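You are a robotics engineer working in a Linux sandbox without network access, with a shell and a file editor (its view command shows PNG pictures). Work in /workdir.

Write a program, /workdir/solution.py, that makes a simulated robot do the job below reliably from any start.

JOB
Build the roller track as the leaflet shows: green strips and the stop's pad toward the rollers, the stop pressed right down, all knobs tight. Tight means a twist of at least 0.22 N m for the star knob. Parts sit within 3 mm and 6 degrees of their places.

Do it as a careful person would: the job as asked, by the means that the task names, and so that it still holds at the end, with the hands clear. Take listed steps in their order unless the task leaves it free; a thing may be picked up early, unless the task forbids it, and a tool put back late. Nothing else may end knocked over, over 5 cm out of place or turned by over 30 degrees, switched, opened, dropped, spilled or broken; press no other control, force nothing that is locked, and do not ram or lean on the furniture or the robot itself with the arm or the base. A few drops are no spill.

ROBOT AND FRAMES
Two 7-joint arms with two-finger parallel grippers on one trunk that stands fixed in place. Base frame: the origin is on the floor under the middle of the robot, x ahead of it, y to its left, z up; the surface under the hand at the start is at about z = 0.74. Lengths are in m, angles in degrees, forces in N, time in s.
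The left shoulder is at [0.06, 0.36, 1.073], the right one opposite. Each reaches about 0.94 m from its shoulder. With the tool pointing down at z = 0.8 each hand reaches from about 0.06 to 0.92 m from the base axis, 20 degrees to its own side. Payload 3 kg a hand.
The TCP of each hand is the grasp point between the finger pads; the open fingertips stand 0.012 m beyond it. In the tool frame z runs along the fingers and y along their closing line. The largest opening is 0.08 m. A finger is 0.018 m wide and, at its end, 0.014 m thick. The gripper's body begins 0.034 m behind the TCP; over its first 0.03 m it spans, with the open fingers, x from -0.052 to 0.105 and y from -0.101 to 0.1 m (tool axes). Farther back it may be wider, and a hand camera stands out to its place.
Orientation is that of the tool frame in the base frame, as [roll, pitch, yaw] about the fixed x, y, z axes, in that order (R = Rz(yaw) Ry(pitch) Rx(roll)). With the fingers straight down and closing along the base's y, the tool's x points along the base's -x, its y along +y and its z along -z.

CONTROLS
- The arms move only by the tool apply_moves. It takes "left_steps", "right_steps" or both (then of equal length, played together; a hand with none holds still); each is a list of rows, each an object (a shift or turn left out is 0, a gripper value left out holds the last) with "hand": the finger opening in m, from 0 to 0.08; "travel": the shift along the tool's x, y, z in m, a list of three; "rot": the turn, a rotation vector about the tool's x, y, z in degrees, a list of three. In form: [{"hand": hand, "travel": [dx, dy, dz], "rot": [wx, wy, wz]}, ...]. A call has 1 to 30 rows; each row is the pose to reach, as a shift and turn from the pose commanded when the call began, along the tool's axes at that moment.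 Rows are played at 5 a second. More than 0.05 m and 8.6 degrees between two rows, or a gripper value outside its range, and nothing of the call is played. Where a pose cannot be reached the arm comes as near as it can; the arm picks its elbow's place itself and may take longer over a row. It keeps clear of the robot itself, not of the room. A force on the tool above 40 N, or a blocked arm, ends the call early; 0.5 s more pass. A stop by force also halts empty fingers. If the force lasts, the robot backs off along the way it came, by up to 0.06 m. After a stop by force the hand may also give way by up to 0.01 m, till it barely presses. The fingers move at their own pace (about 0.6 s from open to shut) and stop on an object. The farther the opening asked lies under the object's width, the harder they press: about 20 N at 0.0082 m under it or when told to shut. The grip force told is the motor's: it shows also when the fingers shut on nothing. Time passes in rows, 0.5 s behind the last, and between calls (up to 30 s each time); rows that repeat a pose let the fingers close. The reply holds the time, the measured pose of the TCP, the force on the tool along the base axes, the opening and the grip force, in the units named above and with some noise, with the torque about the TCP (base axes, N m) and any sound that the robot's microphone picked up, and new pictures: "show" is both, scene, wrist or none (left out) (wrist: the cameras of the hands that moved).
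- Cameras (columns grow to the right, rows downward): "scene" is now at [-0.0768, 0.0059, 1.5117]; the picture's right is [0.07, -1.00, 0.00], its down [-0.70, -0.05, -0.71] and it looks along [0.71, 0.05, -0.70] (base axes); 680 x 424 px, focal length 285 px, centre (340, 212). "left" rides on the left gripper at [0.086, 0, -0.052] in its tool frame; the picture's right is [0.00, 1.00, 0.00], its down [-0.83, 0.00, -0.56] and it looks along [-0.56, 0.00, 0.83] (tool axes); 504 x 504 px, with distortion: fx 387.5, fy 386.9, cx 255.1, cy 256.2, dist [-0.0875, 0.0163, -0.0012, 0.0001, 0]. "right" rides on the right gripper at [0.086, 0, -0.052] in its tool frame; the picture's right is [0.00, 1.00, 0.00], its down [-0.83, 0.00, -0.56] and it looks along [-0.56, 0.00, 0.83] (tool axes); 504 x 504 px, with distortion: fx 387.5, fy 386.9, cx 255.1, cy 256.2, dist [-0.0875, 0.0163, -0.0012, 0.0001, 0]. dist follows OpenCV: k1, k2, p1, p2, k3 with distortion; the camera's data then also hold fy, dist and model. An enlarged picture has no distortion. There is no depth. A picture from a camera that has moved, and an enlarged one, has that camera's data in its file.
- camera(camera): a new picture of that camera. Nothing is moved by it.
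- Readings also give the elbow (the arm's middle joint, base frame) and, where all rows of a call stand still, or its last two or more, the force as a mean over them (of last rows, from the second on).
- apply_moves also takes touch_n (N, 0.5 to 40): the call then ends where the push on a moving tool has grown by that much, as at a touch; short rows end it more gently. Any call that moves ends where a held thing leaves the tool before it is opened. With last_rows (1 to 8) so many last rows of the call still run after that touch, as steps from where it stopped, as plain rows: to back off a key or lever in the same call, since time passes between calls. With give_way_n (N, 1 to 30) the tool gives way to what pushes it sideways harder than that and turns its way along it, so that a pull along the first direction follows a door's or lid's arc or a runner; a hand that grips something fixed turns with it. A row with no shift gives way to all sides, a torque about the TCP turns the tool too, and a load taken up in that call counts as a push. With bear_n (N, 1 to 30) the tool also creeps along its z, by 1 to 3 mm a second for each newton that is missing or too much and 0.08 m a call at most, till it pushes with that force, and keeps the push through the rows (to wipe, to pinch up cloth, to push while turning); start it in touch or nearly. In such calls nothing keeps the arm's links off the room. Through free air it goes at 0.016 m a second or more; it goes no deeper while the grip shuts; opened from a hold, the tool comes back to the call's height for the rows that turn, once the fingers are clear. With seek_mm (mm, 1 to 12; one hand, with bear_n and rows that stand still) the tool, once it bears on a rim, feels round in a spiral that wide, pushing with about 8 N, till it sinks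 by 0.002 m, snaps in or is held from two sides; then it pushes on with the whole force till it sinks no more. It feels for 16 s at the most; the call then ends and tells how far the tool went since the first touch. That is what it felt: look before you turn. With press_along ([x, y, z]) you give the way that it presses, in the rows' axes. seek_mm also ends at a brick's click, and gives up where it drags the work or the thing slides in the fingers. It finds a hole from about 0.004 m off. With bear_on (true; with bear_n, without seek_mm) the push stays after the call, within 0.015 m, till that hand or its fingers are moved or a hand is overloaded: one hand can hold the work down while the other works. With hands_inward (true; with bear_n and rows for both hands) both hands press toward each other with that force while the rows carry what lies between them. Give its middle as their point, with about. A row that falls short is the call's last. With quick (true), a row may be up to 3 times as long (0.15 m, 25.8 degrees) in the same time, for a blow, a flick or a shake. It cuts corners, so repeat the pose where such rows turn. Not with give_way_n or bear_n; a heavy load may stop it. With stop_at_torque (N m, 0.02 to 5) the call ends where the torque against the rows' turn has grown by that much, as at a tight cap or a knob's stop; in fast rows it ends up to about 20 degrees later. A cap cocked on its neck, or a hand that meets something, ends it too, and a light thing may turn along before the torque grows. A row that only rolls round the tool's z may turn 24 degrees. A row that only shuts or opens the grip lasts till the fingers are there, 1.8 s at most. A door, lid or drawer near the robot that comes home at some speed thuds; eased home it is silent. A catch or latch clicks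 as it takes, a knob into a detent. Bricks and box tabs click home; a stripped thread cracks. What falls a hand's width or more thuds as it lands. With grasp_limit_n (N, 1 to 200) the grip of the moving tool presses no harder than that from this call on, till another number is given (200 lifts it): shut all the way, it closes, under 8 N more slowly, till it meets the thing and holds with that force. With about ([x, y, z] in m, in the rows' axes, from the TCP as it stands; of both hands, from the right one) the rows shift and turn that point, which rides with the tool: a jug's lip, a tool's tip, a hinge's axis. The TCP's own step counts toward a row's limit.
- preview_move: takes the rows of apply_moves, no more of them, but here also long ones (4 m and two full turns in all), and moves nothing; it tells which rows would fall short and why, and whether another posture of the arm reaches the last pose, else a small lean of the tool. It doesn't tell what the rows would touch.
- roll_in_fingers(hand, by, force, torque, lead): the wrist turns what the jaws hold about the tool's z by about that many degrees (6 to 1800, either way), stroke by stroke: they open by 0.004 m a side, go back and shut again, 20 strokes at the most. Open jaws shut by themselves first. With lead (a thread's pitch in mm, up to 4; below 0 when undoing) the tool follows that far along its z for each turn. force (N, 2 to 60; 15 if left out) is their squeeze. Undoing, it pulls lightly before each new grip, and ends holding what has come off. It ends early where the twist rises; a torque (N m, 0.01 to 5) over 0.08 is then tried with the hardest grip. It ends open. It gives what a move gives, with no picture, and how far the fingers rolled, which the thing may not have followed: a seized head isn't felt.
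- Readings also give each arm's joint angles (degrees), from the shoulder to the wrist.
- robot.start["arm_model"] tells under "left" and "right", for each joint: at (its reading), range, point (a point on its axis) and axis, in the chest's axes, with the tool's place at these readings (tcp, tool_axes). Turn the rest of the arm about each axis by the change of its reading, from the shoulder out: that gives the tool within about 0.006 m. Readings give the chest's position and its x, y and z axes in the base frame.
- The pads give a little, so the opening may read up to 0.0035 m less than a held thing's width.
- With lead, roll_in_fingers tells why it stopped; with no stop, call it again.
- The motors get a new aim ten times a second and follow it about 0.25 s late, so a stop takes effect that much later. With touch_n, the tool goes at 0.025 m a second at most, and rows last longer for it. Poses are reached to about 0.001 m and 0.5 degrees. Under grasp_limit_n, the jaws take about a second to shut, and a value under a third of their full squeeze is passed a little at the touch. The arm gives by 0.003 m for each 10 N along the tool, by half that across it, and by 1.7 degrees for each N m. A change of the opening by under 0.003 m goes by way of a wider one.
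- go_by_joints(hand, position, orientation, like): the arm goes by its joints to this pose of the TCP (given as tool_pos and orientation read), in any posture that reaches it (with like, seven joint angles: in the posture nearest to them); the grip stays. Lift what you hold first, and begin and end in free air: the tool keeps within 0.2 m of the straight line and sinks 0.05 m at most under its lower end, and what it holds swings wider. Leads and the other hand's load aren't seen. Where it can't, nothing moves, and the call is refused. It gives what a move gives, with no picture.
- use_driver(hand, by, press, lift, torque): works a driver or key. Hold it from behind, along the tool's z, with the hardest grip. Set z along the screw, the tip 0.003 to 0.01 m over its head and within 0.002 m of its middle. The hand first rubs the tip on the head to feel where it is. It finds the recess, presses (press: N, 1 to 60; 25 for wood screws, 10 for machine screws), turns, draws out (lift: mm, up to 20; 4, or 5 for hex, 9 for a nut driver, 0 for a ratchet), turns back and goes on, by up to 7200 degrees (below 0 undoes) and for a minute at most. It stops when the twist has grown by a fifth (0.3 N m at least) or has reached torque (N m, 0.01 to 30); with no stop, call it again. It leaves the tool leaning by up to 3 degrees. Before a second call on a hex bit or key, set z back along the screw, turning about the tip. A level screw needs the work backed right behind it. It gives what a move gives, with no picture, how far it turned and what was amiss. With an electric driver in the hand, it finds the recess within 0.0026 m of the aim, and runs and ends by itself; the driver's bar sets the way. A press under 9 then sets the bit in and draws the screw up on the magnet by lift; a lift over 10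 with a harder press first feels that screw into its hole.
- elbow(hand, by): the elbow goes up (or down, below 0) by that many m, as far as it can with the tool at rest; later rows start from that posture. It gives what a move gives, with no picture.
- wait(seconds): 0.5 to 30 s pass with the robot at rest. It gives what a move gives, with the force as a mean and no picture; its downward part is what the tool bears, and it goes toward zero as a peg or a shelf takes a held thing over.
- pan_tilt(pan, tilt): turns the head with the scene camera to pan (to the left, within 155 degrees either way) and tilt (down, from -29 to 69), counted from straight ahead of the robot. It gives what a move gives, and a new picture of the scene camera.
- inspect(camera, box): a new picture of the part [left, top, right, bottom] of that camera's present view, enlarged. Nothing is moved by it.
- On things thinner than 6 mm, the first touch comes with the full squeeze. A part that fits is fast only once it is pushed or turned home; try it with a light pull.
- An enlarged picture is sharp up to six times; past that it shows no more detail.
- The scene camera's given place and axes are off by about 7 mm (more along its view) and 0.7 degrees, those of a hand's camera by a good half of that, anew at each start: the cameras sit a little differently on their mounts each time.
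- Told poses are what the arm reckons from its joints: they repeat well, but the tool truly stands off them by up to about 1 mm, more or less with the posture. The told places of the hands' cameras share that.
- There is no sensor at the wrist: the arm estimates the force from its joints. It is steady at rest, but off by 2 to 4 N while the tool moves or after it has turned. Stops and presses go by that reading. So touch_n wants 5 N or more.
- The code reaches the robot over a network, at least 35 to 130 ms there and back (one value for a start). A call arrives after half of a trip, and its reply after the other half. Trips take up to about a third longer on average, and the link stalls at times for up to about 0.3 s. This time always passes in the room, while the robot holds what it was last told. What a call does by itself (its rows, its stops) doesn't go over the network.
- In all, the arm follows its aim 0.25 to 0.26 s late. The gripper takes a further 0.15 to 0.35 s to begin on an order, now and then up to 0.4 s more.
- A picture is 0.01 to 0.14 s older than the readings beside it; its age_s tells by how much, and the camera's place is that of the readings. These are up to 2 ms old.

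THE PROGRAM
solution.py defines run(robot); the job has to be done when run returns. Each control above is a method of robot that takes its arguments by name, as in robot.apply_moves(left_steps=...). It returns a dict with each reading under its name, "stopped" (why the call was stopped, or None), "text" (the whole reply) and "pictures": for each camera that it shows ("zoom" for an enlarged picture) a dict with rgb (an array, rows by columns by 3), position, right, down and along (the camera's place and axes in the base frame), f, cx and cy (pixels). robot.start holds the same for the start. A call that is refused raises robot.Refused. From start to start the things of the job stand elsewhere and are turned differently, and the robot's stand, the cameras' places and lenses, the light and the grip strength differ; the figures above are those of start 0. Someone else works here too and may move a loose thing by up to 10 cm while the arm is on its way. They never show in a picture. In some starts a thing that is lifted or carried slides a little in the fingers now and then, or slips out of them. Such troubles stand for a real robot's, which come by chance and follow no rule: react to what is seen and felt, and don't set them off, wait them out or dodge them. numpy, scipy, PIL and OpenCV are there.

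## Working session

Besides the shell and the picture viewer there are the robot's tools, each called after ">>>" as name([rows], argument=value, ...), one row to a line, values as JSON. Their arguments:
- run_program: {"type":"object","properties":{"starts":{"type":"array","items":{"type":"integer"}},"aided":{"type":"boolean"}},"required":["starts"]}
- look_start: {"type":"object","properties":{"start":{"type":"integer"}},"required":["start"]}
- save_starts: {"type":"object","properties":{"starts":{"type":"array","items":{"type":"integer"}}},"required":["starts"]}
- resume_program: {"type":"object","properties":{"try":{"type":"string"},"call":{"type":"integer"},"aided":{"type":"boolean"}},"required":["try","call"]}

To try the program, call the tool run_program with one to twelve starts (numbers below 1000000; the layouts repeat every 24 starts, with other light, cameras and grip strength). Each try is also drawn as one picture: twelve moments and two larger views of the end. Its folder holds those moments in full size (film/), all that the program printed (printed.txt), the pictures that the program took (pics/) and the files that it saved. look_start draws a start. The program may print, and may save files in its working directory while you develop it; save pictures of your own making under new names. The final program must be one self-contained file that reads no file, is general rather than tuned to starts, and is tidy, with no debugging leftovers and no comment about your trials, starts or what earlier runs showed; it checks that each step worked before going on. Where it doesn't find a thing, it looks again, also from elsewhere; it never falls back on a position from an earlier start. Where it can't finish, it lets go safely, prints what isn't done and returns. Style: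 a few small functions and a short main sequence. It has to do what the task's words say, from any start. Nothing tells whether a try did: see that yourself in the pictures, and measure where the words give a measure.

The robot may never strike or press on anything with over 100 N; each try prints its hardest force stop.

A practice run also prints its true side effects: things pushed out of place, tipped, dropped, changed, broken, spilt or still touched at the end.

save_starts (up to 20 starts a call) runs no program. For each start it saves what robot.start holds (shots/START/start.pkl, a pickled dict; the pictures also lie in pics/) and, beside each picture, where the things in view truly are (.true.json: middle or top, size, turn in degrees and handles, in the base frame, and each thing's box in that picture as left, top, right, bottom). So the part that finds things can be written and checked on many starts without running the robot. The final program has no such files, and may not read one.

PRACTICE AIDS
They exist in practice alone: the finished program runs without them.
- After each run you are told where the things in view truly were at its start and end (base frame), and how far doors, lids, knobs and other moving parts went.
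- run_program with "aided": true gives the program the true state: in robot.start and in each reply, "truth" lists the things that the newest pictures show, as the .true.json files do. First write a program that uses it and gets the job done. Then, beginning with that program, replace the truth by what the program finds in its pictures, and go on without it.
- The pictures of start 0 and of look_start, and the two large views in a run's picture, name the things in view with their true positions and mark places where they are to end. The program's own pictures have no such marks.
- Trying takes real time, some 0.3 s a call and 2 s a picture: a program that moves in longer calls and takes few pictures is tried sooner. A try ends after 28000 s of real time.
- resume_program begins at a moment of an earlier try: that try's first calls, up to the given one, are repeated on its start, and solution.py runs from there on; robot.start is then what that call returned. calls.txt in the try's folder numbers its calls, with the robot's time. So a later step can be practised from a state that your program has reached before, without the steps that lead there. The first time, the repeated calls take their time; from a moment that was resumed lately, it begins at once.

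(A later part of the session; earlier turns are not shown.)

>>> run_program(starts=[50,54,55,56,59,61,62,63,67,68,70,71])

```text
start 50: the program ran to its end; ended at 1820 s after 917 calls; force stops 0; side effects: none; picture: runs/025_start50/film.png
truly, at the start (base frame, m): steel roller middle [0.728, 0.368, 0.76], turned -95.0 degrees; steel roller middle [0.718, 0.253, 0.76], turned -95.0 degrees; steel roller middle [0.723, -0.257, 0.76], turned -96.0 degrees; steel roller middle [0.716, -0.315, 0.76], turned -96.0 degrees; brake roller middle [0.723, 0.31, 0.76], turned -95.0 degrees; steel roller middle [0.71, -0.372, 0.76], turned -96.0 degrees; guide rail middle [0.574, 0.295, 0.75], turned -92.0 degrees; guide rail middle [0.552, -0.247, 0.75], turned -85.0 degrees; star knob middle [0.68, -0.506, 0.751], turned -100.0 degrees; star knob middle [0.716, -0.44, 0.751], turned -103.0 degrees; star knob middle [0.847, -0.33, 0.751], turned -60.0 degrees; star knob middle [0.91, -0.398, 0.751], turned -118.0 degrees; end stop middle [0.854, 0.484, 0.766], turned -105.0 degrees; roller cradle middle [0.716, -0.315, 0.749], turned -96.0 degrees
truly, at the end (base frame, m): steel roller middle [0.828, 0.096, 0.78], turned -90.0 degrees; steel roller middle [0.828, 0.152, 0.78], turned -90.0 degrees; steel roller middle [0.827, -0.128, 0.78], turned -90.0 degrees; steel roller middle [0.828, -0.016, 0.78], turned -90.0 degrees; brake roller middle [0.827, -0.072, 0.78], turned -90.0 degrees; steel roller middle [0.828, 0.04, 0.78], turned -90.0 degrees; guide rail middle [0.903, 0.012, 0.8], turned 90.0 degrees; guide rail middle [0.751, 0.011, 0.8], turned -90.0 degrees; star knob middle [0.906, 0.124, 0.821], turned -142.0 degrees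; star knob middle [0.748, 0.124, 0.821], turned 177.0 degrees; star knob middle [0.748, -0.1, 0.821], turned 61.0 degrees; star knob middle [0.906, -0.1, 0.821], turned -152.0 degrees; end stop middle [0.827, -0.174, 0.802], turned -90.0 degrees; roller cradle middle [0.717, -0.315, 0.749], turned -96.0 degrees; roller cradle middle [0.724, 0.31, 0.749], turned -96.0 degrees
pass_stop: no loose stop is found within reach
press_stop: the stop doesn't sit right
The roller track is built.

start 54: the program ran to its end; ended at 1649 s after 860 calls; force stops 0; side effects: none; picture: runs/025_start54/film.png
truly, at the start (base frame, m): steel roller middle [0.783, 0.378, 0.76], turned -88.0 degrees; steel roller middle [0.786, 0.262, 0.76], turned -88.0 degrees; steel roller middle [0.774, -0.25, 0.76], turned -106.0 degrees; steel roller middle [0.759, -0.306, 0.76], turned -106.0 degrees; brake roller middle [0.785, 0.32, 0.76], turned -88.0 degrees; steel roller middle [0.743, -0.361, 0.76], turned -106.0 degrees; guide rail middle [0.615, 0.156, 0.75], turned -82.0 degrees; guide rail middle [0.585, -0.186, 0.75], turned -89.0 degrees; star knob middle [0.599, -0.451, 0.751], turned -87.0 degrees; star knob middle [0.654, -0.476, 0.751], turned -121.0 degrees; star knob middle [0.784, -0.466, 0.751], turned -107.0 degrees; star knob middle [0.889, -0.418, 0.751], turned -112.0 degrees; end stop middle [0.79, 0.469, 0.766], turned -56.0 degrees; roller cradle middle [0.759, -0.306, 0.749], turned -106.0 degrees; roller cradle middle [0.785, 0.32, 0.749], turned -88.0 degrees
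truly, at the end (base frame, m): steel roller middle [0.827, 0.096, 0.78], turned -90.0 degrees; steel roller middle [0.827, 0.152, 0.78], turned -90.0 degrees; steel roller middle [0.827, -0.128, 0.78], turned -90.0 degrees; steel roller middle [0.827, -0.016, 0.78], turned -90.0 degrees; brake roller middle [0.827, -0.073, 0.78], turned -90.0 degrees; steel roller middle [0.827, 0.04, 0.78], turned -90.0 degrees; guide rail middle [0.903, 0.012, 0.8], turned 90.0 degrees; guide rail middle [0.751, 0.011, 0.8], turned -90.0 degrees; star knob middle [0.906, 0.124, 0.821], turned -123.0 degrees; star knob middle [0.748, 0.124, 0.821], turned -157.0 degrees; star knob middle [0.748, -0.1, 0.821], turned 10.0 degrees; star knob middle [0.906, -0.1, 0.821], turned -92.0 degrees; end stop middle [0.827, -0.174, 0.802], turned -90.0 degrees; roller cradle middle [0.759, -0.304, 0.749], turned -106.0 degrees; roller cradle middle [0.785, 0.319, 0.749], turned -89.0 degrees
The roller track is built.

start 55: the program ran to its end; ended at 565 s after 233 calls; force stops 0; side effects: none; picture: runs/025_start55/film.png
truly, at the start (base frame, m): steel roller middle [0.826, 0.338, 0.76], turned -92.0 degrees; steel roller middle [0.823, 0.222, 0.76], turned -92.0 degrees; steel roller middle [0.819, -0.257, 0.76], turned -74.0 degrees; steel roller middle [0.836, -0.313, 0.76], turned -74.0 degrees; brake roller middle [0.825, 0.28, 0.76], turned -92.0 degrees; steel roller middle [0.852, -0.369, 0.76], turned -74.0 degrees; guide rail middle [0.598, 0.239, 0.75], turned -105.0 degrees; guide rail middle [0.592, -0.342, 0.75], turned -98.0 degrees; star knob middle [0.669, -0.423, 0.751], turned -91.0 degrees; star knob middle [0.829, -0.507, 0.751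], turned -114.0 degrees; star knob middle [0.788, -0.449, 0.751], turned -96.0 degrees; star knob middle [0.727, -0.465, 0.751], turned -113.0 degrees; end stop middle [0.721, 0.465, 0.766], turned -129.0 degrees; roller cradle middle [0.836, -0.313, 0.749], turned -74.0 degrees
truly, at the end (base frame, m): steel roller middle [0.827, 0.152, 0.78], turned -90.0 degrees; steel roller middle [0.827, 0.096, 0.78], turned -90.0 degrees; steel roller middle [0.827, -0.128, 0.78], turned -90.0 degrees; steel roller middle [0.828, -0.016, 0.78], turned -90.0 degrees; brake roller middle [0.827, -0.072, 0.78], turned -90.0 degrees; steel roller middle [0.826, 0.04, 0.78], turned -90.0 degrees; guide rail middle [0.607, 0.237, 0.753], turned -104.0 degrees; guide rail middle [0.592, -0.342, 0.75], turned -98.0 degrees; star knob middle [0.669, -0.423, 0.751], turned -91.0 degrees; star knob middle [0.829, -0.507, 0.751], turned -114.0 degrees; star knob middle [0.788, -0.449, 0.751], turned -96.0 degrees; star knob middle [0.727, -0.465, 0.751], turned -113.0 degrees; end stop middle [0.827, -0.174, 0.802], turned -90.0 degrees; roller cradle middle [0.836, -0.313, 0.749], turned -74.0 degrees; roller cradle middle [0.825, 0.282, 0.749], turned -92.0 degrees
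pass_far_rail: stopped in row 8 (left hand): the held thing left the tool; the commanded pose is now the measured one
pass_far_rail: no loose rail is found within reach
pass_far_rail: no loose rail is found within reach
pass_far_rail: no loose rail is found within reach
Not done: pass_far_rail, fit_far_rail, fit_near_rail, pass_knob, start_knob, tighten_knob

start 56: the program ran to its end; ended at 3420 s after 2047 calls; force stops 0; side effects: none; picture: runs/025_start56/film.png
truly, at the start (base frame, m): steel roller middle [0.752, 0.363, 0.76], turned -93.0 degrees; steel roller middle [0.745, 0.247, 0.76], turned -93.0 degrees; steel roller middle [0.736, -0.248, 0.76], turned -91.0 degrees; steel roller middle [0.735, -0.306, 0.76], turned -91.0 degrees; brake roller middle [0.748, 0.305, 0.76], turned -93.0 degrees; steel roller middle [0.734, -0.364, 0.76], turned -91.0 degrees; guide rail middle [0.633, 0.183, 0.75], turned -91.0 degrees; guide rail middle [0.59, -0.202, 0.75], turned -90.0 degrees; star knob middle [0.563, -0.431, 0.751], turned -99.0 degrees; star knob middle [0.686, -0.457, 0.751], turned -107.0 degrees; star knob middle [0.766, -0.488, 0.751], turned -112.0 degrees; star knob middle [0.864, -0.33, 0.751], turned -103.0 degrees; end stop middle [0.657, 0.447, 0.766], turned -79.0 degrees; roller cradle middle [0.748, 0.305, 0.749], turned -93.0 degrees; roller cradle middle [0.735, -0.306, 0.749], turned -91.0 degrees
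truly, at the end (base frame, m): steel roller middle [0.827, 0.152, 0.78], turned -90.0 degrees; steel roller middle [0.827, 0.096, 0.78], turned -90.0 degrees; steel roller middle [0.828, -0.128, 0.78], turned -90.0 degrees; steel roller middle [0.827, -0.016, 0.78], turned -90.0 degrees; brake roller middle [0.827, -0.072, 0.78], turned -90.0 degrees; steel roller middle [0.828, 0.04, 0.78], turned -90.0 degrees; guide rail middle [0.903, 0.012, 0.8], turned 90.0 degrees; guide rail middle [0.751, 0.011, 0.8], turned -90.0 degrees; star knob middle [0.906, 0.124, 0.821], turned -148.0 degrees; star knob middle [0.906, -0.101, 0.821], turned -10.0 degrees; star knob middle [0.748, -0.1, 0.821], turned 4.0 degrees; star knob middle [0.748, 0.124, 0.821], turned 167.0 degrees; end stop middle [0.827, -0.174, 0.802], turned -90.0 degrees; roller cradle middle [0.735, -0.304, 0.749], turned -91.0 degrees; roller cradle middle [0.749, 0.307, 0.749], turned -94.0 degrees
pass_far_rail: the rail isn't seen where it should be
pass_knob: stopped in row 15 (right hand): the held thing left the tool; the commanded pose is now the measured one
pass_knob: the knob isn't seen where it should be
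start_knob: the knob isn't seen where it should be
start_knob: the knob isn't seen where it should be
tighten_knob: the knob isn't down and tight
tighten_knob: the knob isn't down and tight
tighten_knob: the knob isn't down and tight
tighten_knob: the knob isn't down and tight
Not done: tighten_knob

start 59: the program ran to its end; ended at 364 s after 204 calls; force stops 0; side effects: none; picture: runs/025_start59/film.png
truly, at the start (base frame, m): steel roller middle [0.758, 0.348, 0.76], turned -68.0 degrees; steel roller middle [0.801, 0.24, 0.76], turned -68.0 degrees; steel roller middle [0.837, -0.237, 0.76], turned -93.0 degrees; steel roller middle [0.833, -0.295, 0.76], turned -93.0 degrees; brake roller middle [0.779, 0.294, 0.76], turned -68.0 degrees; steel roller middle [0.83, -0.353, 0.76], turned -93.0 degrees; guide rail middle [0.563, 0.192, 0.75], turned -90.0 degrees; guide rail middle [0.583, -0.236, 0.75], turned -105.0 degrees; star knob middle [0.66, -0.431, 0.751], turned -88.0 degrees; star knob middle [0.687, -0.338, 0.751], turned -127.0 degrees; star knob middle [0.722, -0.47, 0.751], turned -116.0 degrees; star knob middle [0.797, -0.433, 0.751], turned -66.0 degrees; end stop middle [0.848, 0.473, 0.766], turned -65.0 degrees; roller cradle middle [0.833, -0.295, 0.749], turned -93.0 degrees; roller cradle middle [0.779, 0.294, 0.749], turned -68.0 degrees
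truly, at the end (base frame, m): steel roller middle [0.827, 0.096, 0.78], turned -90.0 degrees; steel roller middle [0.829, 0.152, 0.78], turned -90.0 degrees; steel roller middle [0.837, -0.237, 0.76], turned -93.0 degrees; steel roller middle [0.827, -0.016, 0.78], turned -90.0 degrees; brake roller middle [0.827, -0.072, 0.78], turned -90.0 degrees; steel roller middle [0.827, 0.04, 0.78], turned -90.0 degrees; guide rail middle [0.563, 0.192, 0.75], turned -90.0 degrees; guide rail middle [0.583, -0.236, 0.75], turned -105.0 degrees; star knob middle [0.66, -0.431, 0.751], turned -88.0 degrees; star knob middle [0.687, -0.338, 0.751], turned -127.0 degrees; star knob middle [0.722, -0.47, 0.751], turned -116.0 degrees; star knob middle [0.797, -0.433, 0.751], turned -66.0 degrees; end stop middle [0.848, 0.473, 0.766], turned -65.0 degrees; roller cradle middle [0.787, 0.31, 0.749], turned -69.0 degrees; roller cradle middle [0.834, -0.295, 0.749], turned -93.0 degrees
fit_roller: stopped in row 15 (left hand): the held thing left the tool; the commanded pose is now the measured one
fit_roller: stopped in row 8 (left hand): the held thing left the tool; the commanded pose is now the measured one
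fit_roller: the fingers don't get round the steel roller
fit_roller: the fingers don't get round the steel roller
fit_roller: the fingers don't get round the steel roller
fit_roller: the fingers don't get round the steel roller
Not done: fit_roller, pass_stop, fit_stop, press_stop, pass_far_rail, fit_far_rail, fit_near_rail, pass_knob, start_knob, tighten_knob

start 61: the program ran to its end; ended at 1733 s after 931 calls; force stops 0; side effects: none; picture: runs/025_start61/film.png
truly, at the start (base frame, m): steel roller middle [0.83, 0.347, 0.76], turned -98.0 degrees; steel roller middle [0.815, 0.232, 0.76], turned -98.0 degrees; steel roller middle [0.807, -0.245, 0.76], turned -89.0 degrees; steel roller middle [0.808, -0.303, 0.76], turned -89.0 degrees; brake roller middle [0.823, 0.289, 0.76], turned -98.0 degrees; steel roller middle [0.809, -0.361, 0.76], turned -89.0 degrees; guide rail middle [0.665, 0.17, 0.75], turned -95.0 degrees; guide rail middle [0.595, -0.246, 0.75], turned -76.0 degrees; star knob middle [0.64, -0.474, 0.751], turned -78.0 degrees; star knob middle [0.695, -0.332, 0.751], turned -79.0 degrees; star knob middle [0.7, -0.453, 0.751], turned -87.0 degrees; star knob middle [0.878, -0.458, 0.751], turned -94.0 degrees; end stop middle [0.64, 0.385, 0.766], turned -120.0 degrees; roller cradle middle [0.808, -0.303, 0.749], turned -89.0 degrees; roller cradle middle [0.823, 0.289, 0.749], turned -98.0 degrees
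truly, at the end (base frame, m): steel roller middle [0.827, 0.151, 0.78], turned -90.0 degrees; steel roller middle [0.827, 0.096, 0.78], turned -90.0 degrees; steel roller middle [0.827, 0.04, 0.78], turned -90.0 degrees; steel roller middle [0.827, -0.128, 0.78], turned -90.0 degrees; brake roller middle [0.829, -0.073, 0.78], turned -90.0 degrees; steel roller middle [0.827, -0.016, 0.78], turned -90.0 degrees; guide rail middle [0.903, 0.012, 0.8], turned 90.0 degrees; guide rail middle [0.751, 0.011, 0.8], turned -90.0 degrees; star knob middle [0.906, 0.124, 0.821], turned -124.0 degrees; star knob middle [0.748, 0.124, 0.821], turned 95.0 degrees; star knob middle [0.748, -0.1, 0.821], turned 26.0 degrees; star knob middle [0.906, -0.1, 0.821], turned -124.0 degrees; end stop middle [0.827, -0.174, 0.802], turned -90.0 degrees; roller cradle middle [0.808, -0.305, 0.749], turned -89.0 degrees; roller cradle middle [0.822, 0.286, 0.749], turned -97.0 degrees
pass_stop: the stop isn't seen where it should be
fit_far_rail: the rail doesn't sit right
The roller track is built.

start 62: the program ran to its end; ended at 1665 s after 883 calls; force stops 0; side effects: none; picture: runs/025_start62/film.png
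truly, at the start (base frame, m): steel roller middle [0.727, 0.377, 0.76], turned -96.0 degrees; steel roller middle [0.715, 0.261, 0.76], turned -96.0 degrees; steel roller middle [0.778, -0.238, 0.76], turned -90.0 degrees; steel roller middle [0.778, -0.296, 0.76], turned -90.0 degrees; brake roller middle [0.721, 0.319, 0.76], turned -96.0 degrees; steel roller middle [0.778, -0.354, 0.76], turned -90.0 degrees; guide rail middle [0.578, 0.272, 0.75], turned -92.0 degrees; guide rail middle [0.579, -0.267, 0.75], turned -85.0 degrees; star knob middle [0.667, -0.431, 0.751], turned -118.0 degrees; star knob middle [0.683, -0.486, 0.751], turned -90.0 degrees; star knob middle [0.739, -0.432, 0.751], turned -102.0 degrees; star knob middle [0.856, -0.434, 0.751], turned -69.0 degrees; end stop middle [0.755, 0.492, 0.766], turned -99.0 degrees; roller cradle middle [0.778, -0.296, 0.749], turned -90.0 degrees; roller cradle middle [0.721, 0.319, 0.749], turned -96.0 degrees
truly, at the end (base frame, m): steel roller middle [0.827, 0.096, 0.78], turned -90.0 degrees; steel roller middle [0.827, 0.152, 0.78], turned -90.0 degrees; steel roller middle [0.826, -0.016, 0.78], turned -90.0 degrees; steel roller middle [0.827, -0.128, 0.78], turned -90.0 degrees; brake roller middle [0.827, -0.072, 0.78], turned -90.0 degrees; steel roller middle [0.826, 0.04, 0.78], turned -90.0 degrees; guide rail middle [0.904, 0.011, 0.8], turned 90.0 degrees; guide rail middle [0.751, 0.011, 0.8], turned -90.0 degrees; star knob middle [0.906, 0.124, 0.821], turned -163.0 degrees; star knob middle [0.748, 0.124, 0.821], turned -172.0 degrees; star knob middle [0.748, -0.1, 0.821], turned 14.0 degrees; star knob middle [0.906, -0.1, 0.821], turned -61.0 degrees; end stop middle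 [0.827, -0.174, 0.802], turned -90.0 degrees; roller cradle middle [0.722, 0.319, 0.749], turned -96.0 degrees; roller cradle middle [0.778, -0.301, 0.749], turned -90.0 degrees
fit_roller: the fingers don't get round the steel roller
pass_stop: the fingers don't get round the stop
The roller track is built.

start 63: the program ran to its end; ended at 383 s after 190 calls; force stops 2, the hardest at 61 N; side effects: none; picture: runs/025_start63/film.png
truly, at the start (base frame, m): steel roller middle [0.786, 0.357, 0.76], turned -89.0 degrees; steel roller middle [0.788, 0.241, 0.76], turned -89.0 degrees; steel roller middle [0.778, -0.254, 0.76], turned -99.0 degrees; steel roller middle [0.769, -0.311, 0.76], turned -99.0 degrees; brake roller middle [0.787, 0.299, 0.76], turned -89.0 degrees; steel roller middle [0.759, -0.369, 0.76], turned -99.0 degrees; guide rail middle [0.652, 0.247, 0.75], turned -93.0 degrees; guide rail middle [0.559, -0.24, 0.75], turned -91.0 degrees; star knob middle [0.646, -0.473, 0.751], turned -70.0 degrees; star knob middle [0.815, -0.5, 0.751], turned -93.0 degrees; star knob middle [0.902, -0.372, 0.751], turned -55.0 degrees; star knob middle [0.752, -0.486, 0.751], turned -100.0 degrees; end stop middle [0.802, 0.476, 0.766], turned -98.0 degrees; roller cradle middle [0.769, -0.311, 0.749], turned -99.0 degrees
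truly, at the end (base frame, m): steel roller middle [0.827, 0.096, 0.78], turned -90.0 degrees; steel roller middle [0.827, 0.152, 0.78], turned -90.0 degrees; steel roller middle [0.827, 0.039, 0.78], turned -90.0 degrees; steel roller middle [0.827, -0.016, 0.78], turned -90.0 degrees; brake roller middle [0.827, -0.072, 0.782], turned -90.0 degrees; steel roller middle [0.827, -0.115, 0.76], turned -61.0 degrees; guide rail middle [0.652, 0.247, 0.75], turned -93.0 degrees; guide rail middle [0.559, -0.24, 0.75], turned -91.0 degrees; star knob middle [0.646, -0.473, 0.751], turned -70.0 degrees; star knob middle [0.815, -0.5, 0.751], turned -93.0 degrees; star knob middle [0.902, -0.372, 0.751], turned -55.0 degrees; star knob middle [0.752, -0.486, 0.751], turned -100.0 degrees; end stop middle [0.802, 0.476, 0.766], turned -98.0 degrees; roller cradle middle [0.769, -0.312, 0.749], turned -99.0 degrees; roller cradle middle [0.788, 0.3, 0.749], turned -90.0 degrees
fit_roller: stopped in row 21 (right hand): the held thing left the tool; the commanded pose is now the measured one
fit_roller: stopped in row 3 (right hand): the force on the tool passed its limit at 61 N (the readings are from after the stop); the commanded pose is now the measured one
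fit_roller: the steel roller isn't seen where it should be
fit_roller: the steel roller has moved
fit_roller: the steel roller isn't seen where it should be
Not done: fit_roller, pass_stop, fit_stop, press_stop, pass_far_rail, fit_far_rail, fit_near_rail, pass_knob, start_knob, tighten_knob

start 67: the program ran to its end; ended at 1676 s after 886 calls; force stops 1, the hardest at 40 N; side effects: none; picture: runs/025_start67/film.png
truly, at the start (base frame, m): steel roller middle [0.854, 0.341, 0.76], turned -92.0 degrees; steel roller middle [0.85, 0.225, 0.76], turned -92.0 degrees; steel roller middle [0.751, -0.243, 0.76], turned -88.0 degrees; steel roller middle [0.753, -0.301, 0.76], turned -88.0 degrees; brake roller middle [0.852, 0.283, 0.76], turned -92.0 degrees; steel roller middle [0.755, -0.359, 0.76], turned -88.0 degrees; guide rail middle [0.65, 0.257, 0.75], turned -115.0 degrees; guide rail middle [0.59, -0.201, 0.75], turned -94.0 degrees; star knob middle [0.64, -0.399, 0.751], turned -73.0 degrees; star knob middle [0.819, -0.503, 0.751], turned -90.0 degrees; star knob middle [0.766, -0.442, 0.751], turned -121.0 degrees; star knob middle [0.892, -0.373, 0.751], turned -96.0 degrees; end stop middle [0.775, 0.483, 0.766], turned -115.0 degrees; roller cradle middle [0.753, -0.301, 0.749], turned -88.0 degrees; roller cradle middle [0.852, 0.283, 0.749], turned -92.0 degrees
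truly, at the end (base frame, m): steel roller middle [0.828, 0.096, 0.78], turned -90.0 degrees; steel roller middle [0.828, 0.152, 0.78], turned -90.0 degrees; steel roller middle [0.827, -0.016, 0.78], turned -90.0 degrees; steel roller middle [0.828, 0.04, 0.78], turned -90.0 degrees; brake roller middle [0.828, -0.072, 0.78], turned -90.0 degrees; steel roller middle [0.828, -0.128, 0.78], turned -90.0 degrees; guide rail middle [0.903, 0.011, 0.8], turned 90.0 degrees; guide rail middle [0.751, 0.012, 0.8], turned -90.0 degrees; star knob middle [0.906, 0.124, 0.821], turned -111.0 degrees; star knob middle [0.748, -0.1, 0.821], turned 50.0 degrees; star knob middle [0.748, 0.124, 0.821], turned 168.0 degrees; star knob middle [0.906, -0.1, 0.821], turned -79.0 degrees; end stop middle [0.827, -0.174, 0.802], turned -90.0 degrees; roller cradle middle [0.754, -0.302, 0.749], turned -88.0 degrees; roller cradle middle [0.852, 0.28, 0.749], turned -93.0 degrees
start_knob: stopped in row 9 (right hand): the force on the tool passed its limit at 40 N (the readings are from after the stop); the commanded pose is now the measured one
The roller track is built.

start 68: the program ran to its end; ended at 1722 s after 930 calls; force stops 0; side effects: none; picture: runs/025_start68/film.png
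truly, at the start (base frame, m): steel roller middle [0.745, 0.354, 0.76], turned -104.0 degrees; steel roller middle [0.718, 0.242, 0.76], turned -104.0 degrees; steel roller middle [0.731, -0.248, 0.76], turned -77.0 degrees; steel roller middle [0.744, -0.304, 0.76], turned -77.0 degrees; brake roller middle [0.732, 0.298, 0.76], turned -104.0 degrees; steel roller middle [0.757, -0.361, 0.76], turned -77.0 degrees; guide rail middle [0.586, 0.297, 0.75], turned -81.0 degrees; guide rail middle [0.577, -0.276, 0.75], turned -102.0 degrees; star knob middle [0.725, -0.512, 0.751], turned -89.0 degrees; star knob middle [0.778, -0.508, 0.751], turned -85.0 degrees; star knob middle [0.724, -0.448, 0.751], turned -56.0 degrees; star knob middle [0.889, -0.433, 0.751], turned -90.0 degrees; end stop middle [0.784, 0.461, 0.766], turned -87.0 degrees; roller cradle middle [0.744, -0.304, 0.749], turned -77.0 degrees; roller cradle middle [0.732, 0.298, 0.749], turned -104.0 degrees
truly, at the end (base frame, m): steel roller middle [0.828, 0.152, 0.78], turned -90.0 degrees; steel roller middle [0.827, 0.096, 0.78], turned -90.0 degrees; steel roller middle [0.827, 0.04, 0.78], turned -90.0 degrees; steel roller middle [0.827, -0.016, 0.78], turned -90.0 degrees; brake roller middle [0.827, -0.072, 0.78], turned -90.0 degrees; steel roller middle [0.827, -0.128, 0.78], turned -90.0 degrees; guide rail middle [0.904, 0.012, 0.8], turned 90.0 degrees; guide rail middle [0.751, 0.011, 0.8], turned -90.0 degrees; star knob middle [0.748, 0.124, 0.821], turned -124.0 degrees; star knob middle [0.748, -0.1, 0.821], turned 30.0 degrees; star knob middle [0.906, 0.124, 0.821], turned -103.0 degrees; star knob middle [0.906, -0.1, 0.821], turned -87.0 degrees; end stop middle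 [0.827, -0.174, 0.802], turned -90.0 degrees; roller cradle middle [0.744, -0.305, 0.749], turned -77.0 degrees; roller cradle middle [0.732, 0.295, 0.749], turned -103.0 degrees
fit_far_rail: the rail doesn't sit right
The roller track is built.

start 70: the program ran to its end; ended at 1467 s after 769 calls; force stops 0; side effects: none; picture: runs/025_start70/film.png
truly, at the start (base frame, m): steel roller middle [0.765, 0.347, 0.76], turned -103.0 degrees; steel roller middle [0.74, 0.234, 0.76], turned -103.0 degrees; steel roller middle [0.713, -0.238, 0.76], turned -88.0 degrees; steel roller middle [0.716, -0.296, 0.76], turned -88.0 degrees; brake roller middle [0.752, 0.29, 0.76], turned -103.0 degrees; steel roller middle [0.718, -0.354, 0.76], turned -88.0 degrees; guide rail middle [0.595, 0.322, 0.75], turned -76.0 degrees; guide rail middle [0.593, -0.272, 0.75], turned -94.0 degrees; star knob middle [0.752, -0.518, 0.751], turned -60.0 degrees; star knob middle [0.856, -0.343, 0.751], turned -70.0 degrees; star knob middle [0.914, -0.323, 0.751], turned -71.0 degrees; star knob middle [0.809, -0.427, 0.751], turned -75.0 degrees; end stop middle [0.784, 0.456, 0.766], turned -58.0 degrees; roller cradle middle [0.752, 0.29, 0.749], turned -103.0 degrees; roller cradle middle [0.716, -0.296, 0.749], turned -88.0 degrees
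truly, at the end (base frame, m): steel roller middle [0.828, 0.152, 0.78], turned -90.0 degrees; steel roller middle [0.827, 0.096, 0.78], turned -90.0 degrees; steel roller middle [0.826, 0.04, 0.78], turned -90.0 degrees; steel roller middle [0.827, -0.016, 0.78], turned -90.0 degrees; brake roller middle [0.827, -0.072, 0.78], turned -90.0 degrees; steel roller middle [0.827, -0.128, 0.78], turned -90.0 degrees; guide rail middle [0.903, 0.012, 0.8], turned 90.0 degrees; guide rail middle [0.751, 0.011, 0.8], turned -90.0 degrees; star knob middle [0.906, 0.124, 0.821], turned -95.0 degrees; star knob middle [0.864, -0.244, 0.751], turned -66.0 degrees; star knob middle [0.748, -0.1, 0.821], turned -51.0 degrees; star knob middle [0.748, 0.124, 0.821], turned -114.0 degrees; end stop middle [0.827, -0.174, 0.802], turned -90.0 degrees; roller cradle middle [0.716, -0.297, 0.749], turned -87.0 degrees; roller cradle middle [0.753, 0.293, 0.749], turned -103.0 degrees
start_knob: the knob isn't seen where it should be
start_knob: the knob isn't seen where it should be
start_knob: stopped in row 13 (right hand): the held thing left the tool; the commanded pose is now the measured one
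start_knob: no loose knob is found within reach
start_knob: no loose knob is found within reach
start_knob: no loose knob is found within reach
start_knob: no loose knob is found within reach
Not done: start_knob, tighten_knob

start 71: the program ran to its end; ended at 1729 s after 907 calls; force stops 0; side effects: none; picture: runs/025_start71/film.png
truly, at the start (base frame, m): steel roller middle [0.842, 0.346, 0.76], turned -96.0 degrees; steel roller middle [0.83, 0.231, 0.76], turned -96.0 degrees; steel roller middle [0.854, -0.248, 0.76], turned -92.0 degrees; steel roller middle [0.852, -0.306, 0.76], turned -92.0 degrees; brake roller middle [0.836, 0.288, 0.76], turned -96.0 degrees; steel roller middle [0.851, -0.364, 0.76], turned -92.0 degrees; guide rail middle [0.662, 0.193, 0.75], turned -107.0 degrees; guide rail middle [0.613, -0.258, 0.75], turned -104.0 degrees; star knob middle [0.736, -0.515, 0.751], turned -126.0 degrees; star knob middle [0.723, -0.454, 0.751], turned -119.0 degrees; star knob middle [0.661, -0.466, 0.751], turned -56.0 degrees; star knob middle [0.89, -0.487, 0.751], turned -72.0 degrees; end stop middle [0.822, 0.458, 0.766], turned -59.0 degrees; roller cradle middle [0.836, 0.288, 0.749], turned -96.0 degrees; roller cradle middle [0.852, -0.306, 0.749], turned -92.0 degrees
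truly, at the end (base frame, m): steel roller middle [0.827, 0.152, 0.78], turned -90.0 degrees; steel roller middle [0.827, 0.096, 0.78], turned -90.0 degrees; steel roller middle [0.827, -0.128, 0.78], turned -90.0 degrees; steel roller middle [0.827, -0.016, 0.78], turned -90.0 degrees; brake roller middle [0.828, -0.072, 0.78], turned -90.0 degrees; steel roller middle [0.828, 0.04, 0.78], turned -90.0 degrees; guide rail middle [0.903, 0.012, 0.8], turned 90.0 degrees; guide rail middle [0.751, 0.011, 0.8], turned -90.0 degrees; star knob middle [0.748, -0.1, 0.821], turned -1.0 degrees; star knob middle [0.748, 0.124, 0.821], turned 165.0 degrees; star knob middle [0.906, 0.124, 0.821], turned -94.0 degrees; star knob middle [0.906, -0.1, 0.821], turned -55.0 degrees; end stop middle [0.827, -0.174, 0.802], turned -90.0 degrees; roller cradle middle [0.853, -0.303, 0.749], turned -92.0 degrees; roller cradle middle [0.836, 0.285, 0.749], turned -95.0 degrees
fit_far_rail: the rail doesn't go onto its studs
The roller track is built.
```

```bash
cd /workdir; for r in runs/025_*; do echo -n "${r##*start}: "; grep TROUBLE $r/log.txt | cut -c9-45 | tr '\n' ';'; echo; done; echo; grep -h -B2 "left the tool.*measured one" runs/025_*/log.txt | grep -v TROUBLE | sed -E 's/ M \[[^]]*\]//; s/ q \[[^]]*\]//; s/ +/ /g; s/\(.*measured one//' | cut -c1-150
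```

```text
50: 206 the stop doesn't sit right;
54: 
55: 188 stopped in row 8 (left hand): the;
56: 186 the rail isn't seen where it shou;490 stopped in row 15 (right hand): t;507 the knob isn't seen where it shou;740 the knob isn't seen where it shou;753 the knob isn't seen where it shou;1092 the knob isn't down and tight;1409 the knob isn't down and tight;1726 the knob isn't down and tight;2043 the knob isn't down and tight;
59: 121 stopped in row 15 (left hand): th;135 stopped in row 8 (left hand): the;
61: 149 the stop isn't seen where it shou;236 the rail doesn't sit right;
62: 
63: 72 stopped in row 21 (right hand): th;143 stopped in row 3 (right hand): th;144 stopped in row 2 (right hand): th;157 the steel roller isn't seen where;169 the steel roller has moved;186 the steel roller isn't seen where;
67: 585 stopped in row 9 (right hand): th;
68: 237 the rail doesn't sit right;
70: 285 the knob isn't seen where it shou;604 the knob isn't seen where it shou;615 stopped in row 13 (right hand): t;
71: 224 the rail doesn't go onto its stud;

 fit take 0186_l RAIL n2 d [0.3 -0.1 0.6] [0.1 0.0 -0.0] at [-230.9 229.0 0.4] [-0.1 0.1 -104.8] q 0.97
 #187 l 324.5 [-228.6 227.9 15.9] yaw 75.3 lean 0.2 F [-0.2 0.1 0.5] w 27.4 33.1 
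 #188 l 326.5 [-197.5 200.8 83.7] yaw 103.9 lean 0.7 F [-0.2 0.5 -1.0] w 0.0 22.8 stopped in row 8  
--
 fit take 0488_r KNOB n8 d [0.2 0.0 0.5] [0.0 -0.0 -0.2] at [-139.4 -468.4 0.1] [0.0 -0.0 -16.5] q 0.53
 #489 r 852.6 [-139.5 -467.9 15.4] yaw -150.0 lean 0.5 F [0.4 0.6 0.2] w 32.5 40.2 
 #490 r 856.1 [-153.0 -207.7 102.7] yaw -150.1 lean 0.2 F [0.7 1.0 0.7] w 0.0 31.1 stopped in row 15  
--
 fit take 0119_l ROLLER n2 d [-0.4 0.4 1.1] [-0.0 0.0 0.1] at [-47.9 282.1 19.7] [-0.0 0.1 21.8] q 0.86
 #120 l 195.1 [-71.0 272.8 22.0] yaw 23.3 lean 26.2 F [1.1 1.6 3.3] w 29.4 29.9 
 #121 l 198.8 [-41.3 35.5 118.4] yaw 8.7 lean 26.2 F [0.2 -1.9 0.1] w 0.0 22.8 stopped in row 15  
--
 fit take 0133_l ROLLER n2 d [-0.5 0.0 1.2] [0.0 0.0 0.1] at [-53.6 228.6 19.9] [0.0 0.0 16.6] q 0.84
 #134 l 222.8 [-78.9 220.7 21.1] yaw 18.0 lean 26.4 F [-0.9 -2.7 0.7] w 29.5 30.2 
 #135 l 224.9 [-71.7 180.6 118.1] yaw 16.0 lean 26.5 F [0.5 -1.3 -0.2] w 0.0 20.6 stopped in row 8  
--
 fit take 0070_r ROLLER n2 d [0.6 -0.5 -1.0] [0.0 0.0 -0.0] at [-66.6 -381.6 17.4] [-0.0 0.1 -9.1] q 0.78
 #71 r 118.7 [-86.7 -378.2 21.4] yaw -10.2 lean 19.9 F [-0.2 -3.1 1.3] w 29.3 31.7 
 #72 r 123.4 [-30.2 -19.2 120.1] yaw -2.3 lean 19.9 F [0.5 -0.5 0.5] w 0.0 24.8 stopped in row 21  
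--
 fit take 0613_r KNOB n34 d [-0.6 -0.1 -0.4] [-0.2 0.0 1.0] at [31.7 -355.3 -1.7] [-0.3 -0.2 8.6] q 0.42
 #614 r 1119.4 [32.1 -355.3 17.5] yaw -9.5 lean 35.0 F [2.2 -1.5 1.3] w 31.8 19.9 
 #615 r 1122.5 [-42.4 -192.8 122.8] yaw 23.5 lean 35.1 F [2.5 -2.6 1.5] w 0.0 15.7 stopped in row 13  {'heard': 'thud'}
```

```bash
cd /workdir && dev/lb 025_start55 188 196 x| cut -c1-170; dev/lb 025_start56 490 512 x | cut -c1-170; dev/lb 025_start70 615 626 x | cut -c1-170; dev/lb 025_start63 72 82 x | cut -c1-170;  dev/lb 025_start63 136 170 | cut -c1-150
```

```text
 #188 l 326.5 [-197.5 200.8 83.7] 103.9 0.7 F [-0.2 0.5 -1] w 0 22.8 stopped in row 8 (left hand): the held thing left the tool; the commanded pose is now the measured on
TROUBLE 188 stopped in row 8 (left hand): the held thing left the tool; the commanded pose is now the measured one
 seen 0192_l rail [-191.7 214.3 0.3]76:0.08 [-196.5 195.1 0.2]76:0.08
 seen 0194_l rail [-217.7 225.4 0.3]-104:0.24
 seen 0194_l rail
 seen 0196_l rail [-215.5 224.7 -0.1]-104:0.37 [-225 186.3 0.4]-104:0.13
 seen 0196_l rail [-204.4 229.9 55.2]-104:0.38 [-195.5 265.3 55.3]-104:0.13
 #490 r 856.1 [-153 -207.7 102.7] -150.1 0.2 F [0.7 1 0.7] w 0 31.1 stopped in row 15 (right hand): the held thing left the tool; the commanded pose is now the measured o
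TROUBLE 490 stopped in row 15 (right hand): the held thing left the tool; the commanded pose is now the measured one
 seen 0494_r knob
 seen 0497_r knob [-177.1 -333.1 -0.4]-0:0.87 [36.9 -341.5 -0.2]-14:0.68 [86.7 -171.9 0.3]-0:0.24 [-43.9 -147.2 0.1]-15:0.24 [-20.4 -16
 seen 0499_r knob [-180.9 -337.1 -0.6]-0:0.31 [-166.1 -327.4 0.3]-30:0.14
 seen 0501_r knob [37.1 -341.5 -1]-13:0.87
  take 0504_r KNOB n26 d [-0.3 0.3 1.1] [-0.3 -0.1 0.4] at [36.8 -341.3 0] [-0.3 -0.1 -12.6] q 0.45
TROUBLE 507 the knob isn't seen where it should be
  m 0507_r KNOB n80 d [0 -1.3 -0.3] [-0.2 3 -1.1] at [-164.9 -0.8 26.4] [-0.8 2.8 -13.6] q 0.17 F[1.2 1.3 0.6]0.36
 #615 r 1122.5 [-42.4 -192.8 122.8] 23.5 35.1 F [2.5 -2.6 1.5] w 0 15.7 stopped in row 13 (right hand): the held thing left the tool; the commanded pose is now the measur
TROUBLE 615 stopped in row 13 (right hand): the held thing left the tool; the commanded pose is now the measured one
 seen 0619_r knob [-38.7 -183.9 0]27:0.13
 seen 0622_r knob [88.5 -334.2 -0.2]16:0.63 [36.3 -255.5 -0.1]-32:0.62 [-44.4 -174.5 0.1]-0:0.29 [-79.5 -132.1 0.1]15:0.19 [202.9 -96.7
 seen 0624_r knob [35.9 -255.7 -0.3]-34:0.36
 seen 0626_r knob [87.8 -334.6 -2]18:0.82
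 #72 r 123.4 [-30.2 -19.2 120.1] -2.3 19.9 F [0.5 -0.5 0.5] w 0 24.8 stopped in row 21 (right hand): the held thing left the tool; the commanded pose is now the measured 
TROUBLE 72 stopped in row 21 (right hand): the held thing left the tool; the commanded pose is now the measured one
 seen 0076_r steel roller
 seen 0079_r steel roller [-49.4 -266.6 17.8]-9:0.69 [2.1 154.8 18.6]0:0.69 [-75.3 -150.4 18]-90:0.40 [-78.1 -28.8 17.4]90:0.36 [-76.8 
 seen 0081_r steel roller [-48.9 -266.2 18.1]-9:0.62
 #136 r 247.1 [-3.2 -193.4 187.1] 0.3 12.6 F [0.1 0.8 1.3] w 79.5 0
 seen 0137_r steel roller [6.3 -191.8 41.1]0:0.45
 #138 r 250.3 [-1.9 -191.7 88.6] 0.2 8.2 F [1.3 -0.1 -0.7] w 44.4 0.2
 #139 r 252.8 [-0.7 -191.5 59.6] 0.1 8.4 F [1.1 0.2 1.3] w 44.4 0 TOUCH
 #140 r 254.1 [-1.5 -191.3 43.9] 0.1 8.1 F [-0.1 0 -0.8] w 44.4 0.1
  take 0141_r ROLLER n56 d [0.9 -0.1 -1.8] [-0.3 0.1 0.7] at [7.1 -191.9 39.2] [-0.3 0.1 0.9] q 0.33
 #142 r 256.6 [-1.6 -191.5 44] 0.1 8.1 F [-1.3 -0.5 -0.5] w 31 31.8
 #143 r 257.7 [-1.7 -191.5 44.4] 0.1 7.8 F [1 -0.4 6.5] w 31 31.5 stopped in row 3 (right hand): the force on the tool passed its limit at 61 N (the r
TROUBLE 143 stopped in row 3 (right hand): the force on the tool passed its limit at 61 N (the readings are from after the stop); the c
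 #144 r 258.9 [-1.8 -191.5 44.4] 0.1 8 F [5.7 1.1 -5.5] w 31 31.5 stopped in row 2 (right hand): the force on the tool passed its limit at 54 N (the r
TROUBLE 144 stopped in row 2 (right hand): the force on the tool passed its limit at 54 N (the readings are from after the stop); the c
 #145 r 259.7 [-1.8 -191.5 44.4] 0.1 8.1 F [-1.6 -0.5 4.4] w 31 31.6
 #146 r 261.2 [-1.2 -190.7 42.5] 0.1 8.2 F [0.3 -0.6 1] w 40.9 0.2
 #147 r 262.6 [-1.5 -191.4 103.2] 0.1 8.2 F [-0.8 1.1 -0.5] w 40.9 0.2
 #148 r 264.7 [10.7 -191 186.5] 1.1 12.4 F [-1.8 1.8 -2.8] w 80 0
 seen 0149_r steel roller [6.5 -191.6 40.5]-0:0.41 [21.6 -191.6 40.8]-0:0.13
 #150 r 266.1 [10.6 -190.8 200.1] 1.1 12.4 F [-1.1 0.5 -1.3] w 80 0.1
 #151 r 269 [-33.4 -210.7 319.7] -90.1 25 F [0.2 -1.3 0.4] w 80 0
 seen 0152_r steel roller [-3.1 -188.1 18]0:0.53 [-80.2 -140.7 18.1]-90:0.44 [90 -139.8 17.9]-90:0.37 [6 46.5 18.4]0:0.34 [5.5 -14.2 18
 seen 0152_r steel roller [0.2 28 40]0:0.64 [-0.3 -27.8 40.2]-0:0.60 [-4.4 -191.9 40.1]-0:0.60 [-77 -148.3 39.5]-89:0.39 [-76.8 -31.9 4
 #153 r 281.3 [-0.3 -191.5 187.9] 0.1 12.7 F [-0.4 0.2 0.8] w 80 0.1
 seen 0154_r steel roller [6.4 -191.7 40.7]-0:0.46 [-12.1 -191.6 40.9]-0:0.28
 #155 r 284.5 [-2 -190.9 88.2] 0.1 7.9 F [-0.7 1.6 -0.6] w 44.9 0.1
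 #156 r 286.9 [-1.7 -190.9 43.5] 0.1 7.9 F [-0.2 -0.8 1.6] w 44.9 0
TROUBLE 157 the steel roller isn't seen where it should be
  take 0157_r ROLLER n74 d [0.7 -0.1 -3.7] [0 -0.3 0.5] at [7.2 -191.7 37.1] [0 -0.3 0.3] q 0.25
 #158 r 290.1 [-1.7 -191.9 43.4] 0.1 7.9 F [-0.5 -4.3 1.3] w 54.5 0
 #159 r 291.8 [-2.1 -191.1 103.7] 0 7.9 F [0.9 -1.9 0.1] w 54.8 0.1
 #160 r 293.2 [-2.4 -191.9 199.8] 0 8 F [-1.1 -1.5 -0.2] w 80 0.1
 #161 r 295.9 [-90.7 -350.1 331.5] -90.3 24.9 F [0 -3.2 -0.7] w 80 0.1
 seen 0162_r steel roller [0 -181.8 17.6]-0:0.58 [-29.8 -181.1 17.8]-1:0.35 [-78.2 -133.5 17.5]89:0.32 [5.7 -128.6 18.1]30:0.25
 seen 0162_r steel roller [-1.7 -192.4 40.3]0:0.42 [-75.3 -146.5 40.3]-90:0.33 [-29.7 -191.5 39.6]-5:0.31 [5.1 -143 39.9]27:0.21 [24.9 
 #163 r 307.4 [-76.1 -149.6 187.8] -90.2 13 F [0.9 -1.3 -1.7] w 80 0.1
 seen 0164_r steel roller [-75.6 -145.3 40.7]-90:0.32
 #165 r 311.8 [1.8 -192.3 187.1] 0.4 12.6 F [-0.1 -0.7 0.9] w 80 0.1
 seen 0166_r steel roller [1.7 -191.7 41.2]-0:0.45
 #167 r 315.3 [-6.2 -191.4 89] -0.1 7.9 F [0.5 -1.5 0.9] w 44.9 0
 #168 r 317.8 [-6.4 -191.7 43.7] -0.1 7.9 F [-1.5 0.4 0.8] w 44.9 0
  take 0169_r ROLLER n66 d [5.7 -1.4 -0.6] [0.8 -0.6 -0.2] at [7.5 -193 40.6] [0.8 -0.6 -0.2] q 0.30
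TROUBLE 169 the steel roller has moved
 #170 r 320.9 [-6.2 -192 44.1] -0.1 8 F [-1.5 -2.4 0.9] w 54.5 0
```

```bash
cd /workdir && cat > dev/pm <<'E'
#!/usr/bin/env python3
# montage of raw pictures: pm cols scale RUN:call ...
import sys,glob,os,cv2,numpy as np,json
cols,sc=int(sys.argv[1]),float(sys.argv[2]); ims=[]
for a in sys.argv[3:]:
    r,c,*box=a.split(':'); d=glob.glob(f'/workdir/runs/{r.replace("_","_start")}')[0]
    names=[json.loads(l)[0] for l in open(d+'/views.txt')]
    pics=[f for f in sorted(glob.glob(d+'/pics/*.png'),key=lambda f:int(os.path.basename(f).split('_')[0])) if not os.path.basename(f).startswith('000')]
    o=c.endswith('o'); c=int(c.rstrip('o')); i=[int(n[:4]) for n in names].index(c)
    im=cv2.imread(f'{d}/o_{names[i]}.jpg' if o else pics[i-len(names)])
    if box: x,y,h=(np.array(box[0].split(','),float)*len(im)/504).astype(int); im=im[max(y-h,0):y+h,max(x-h,0):x+h]
    im=cv2.resize(im,(int(504*sc),)*2,interpolation=cv2.INTER_CUBIC); cv2.putText(im,a,(3,14),0,.45,(0,255,255),1); ims.append(im)
ims+=[0*ims[0]]*(-len(ims)%cols)
cv2.imwrite('/workdir/tmp/m.jpg',np.vstack([np.hstack(ims[i:i+cols]) for i in range(0,len(ims),cols)]))
E
chmod +x dev/pm; dev/pm 4 0.75 025_55:192 025_55:196 025_56:499 025_56:507 025_70:622 025_70:624 025_63:79 025_63:162
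```

```text
(no output)
```

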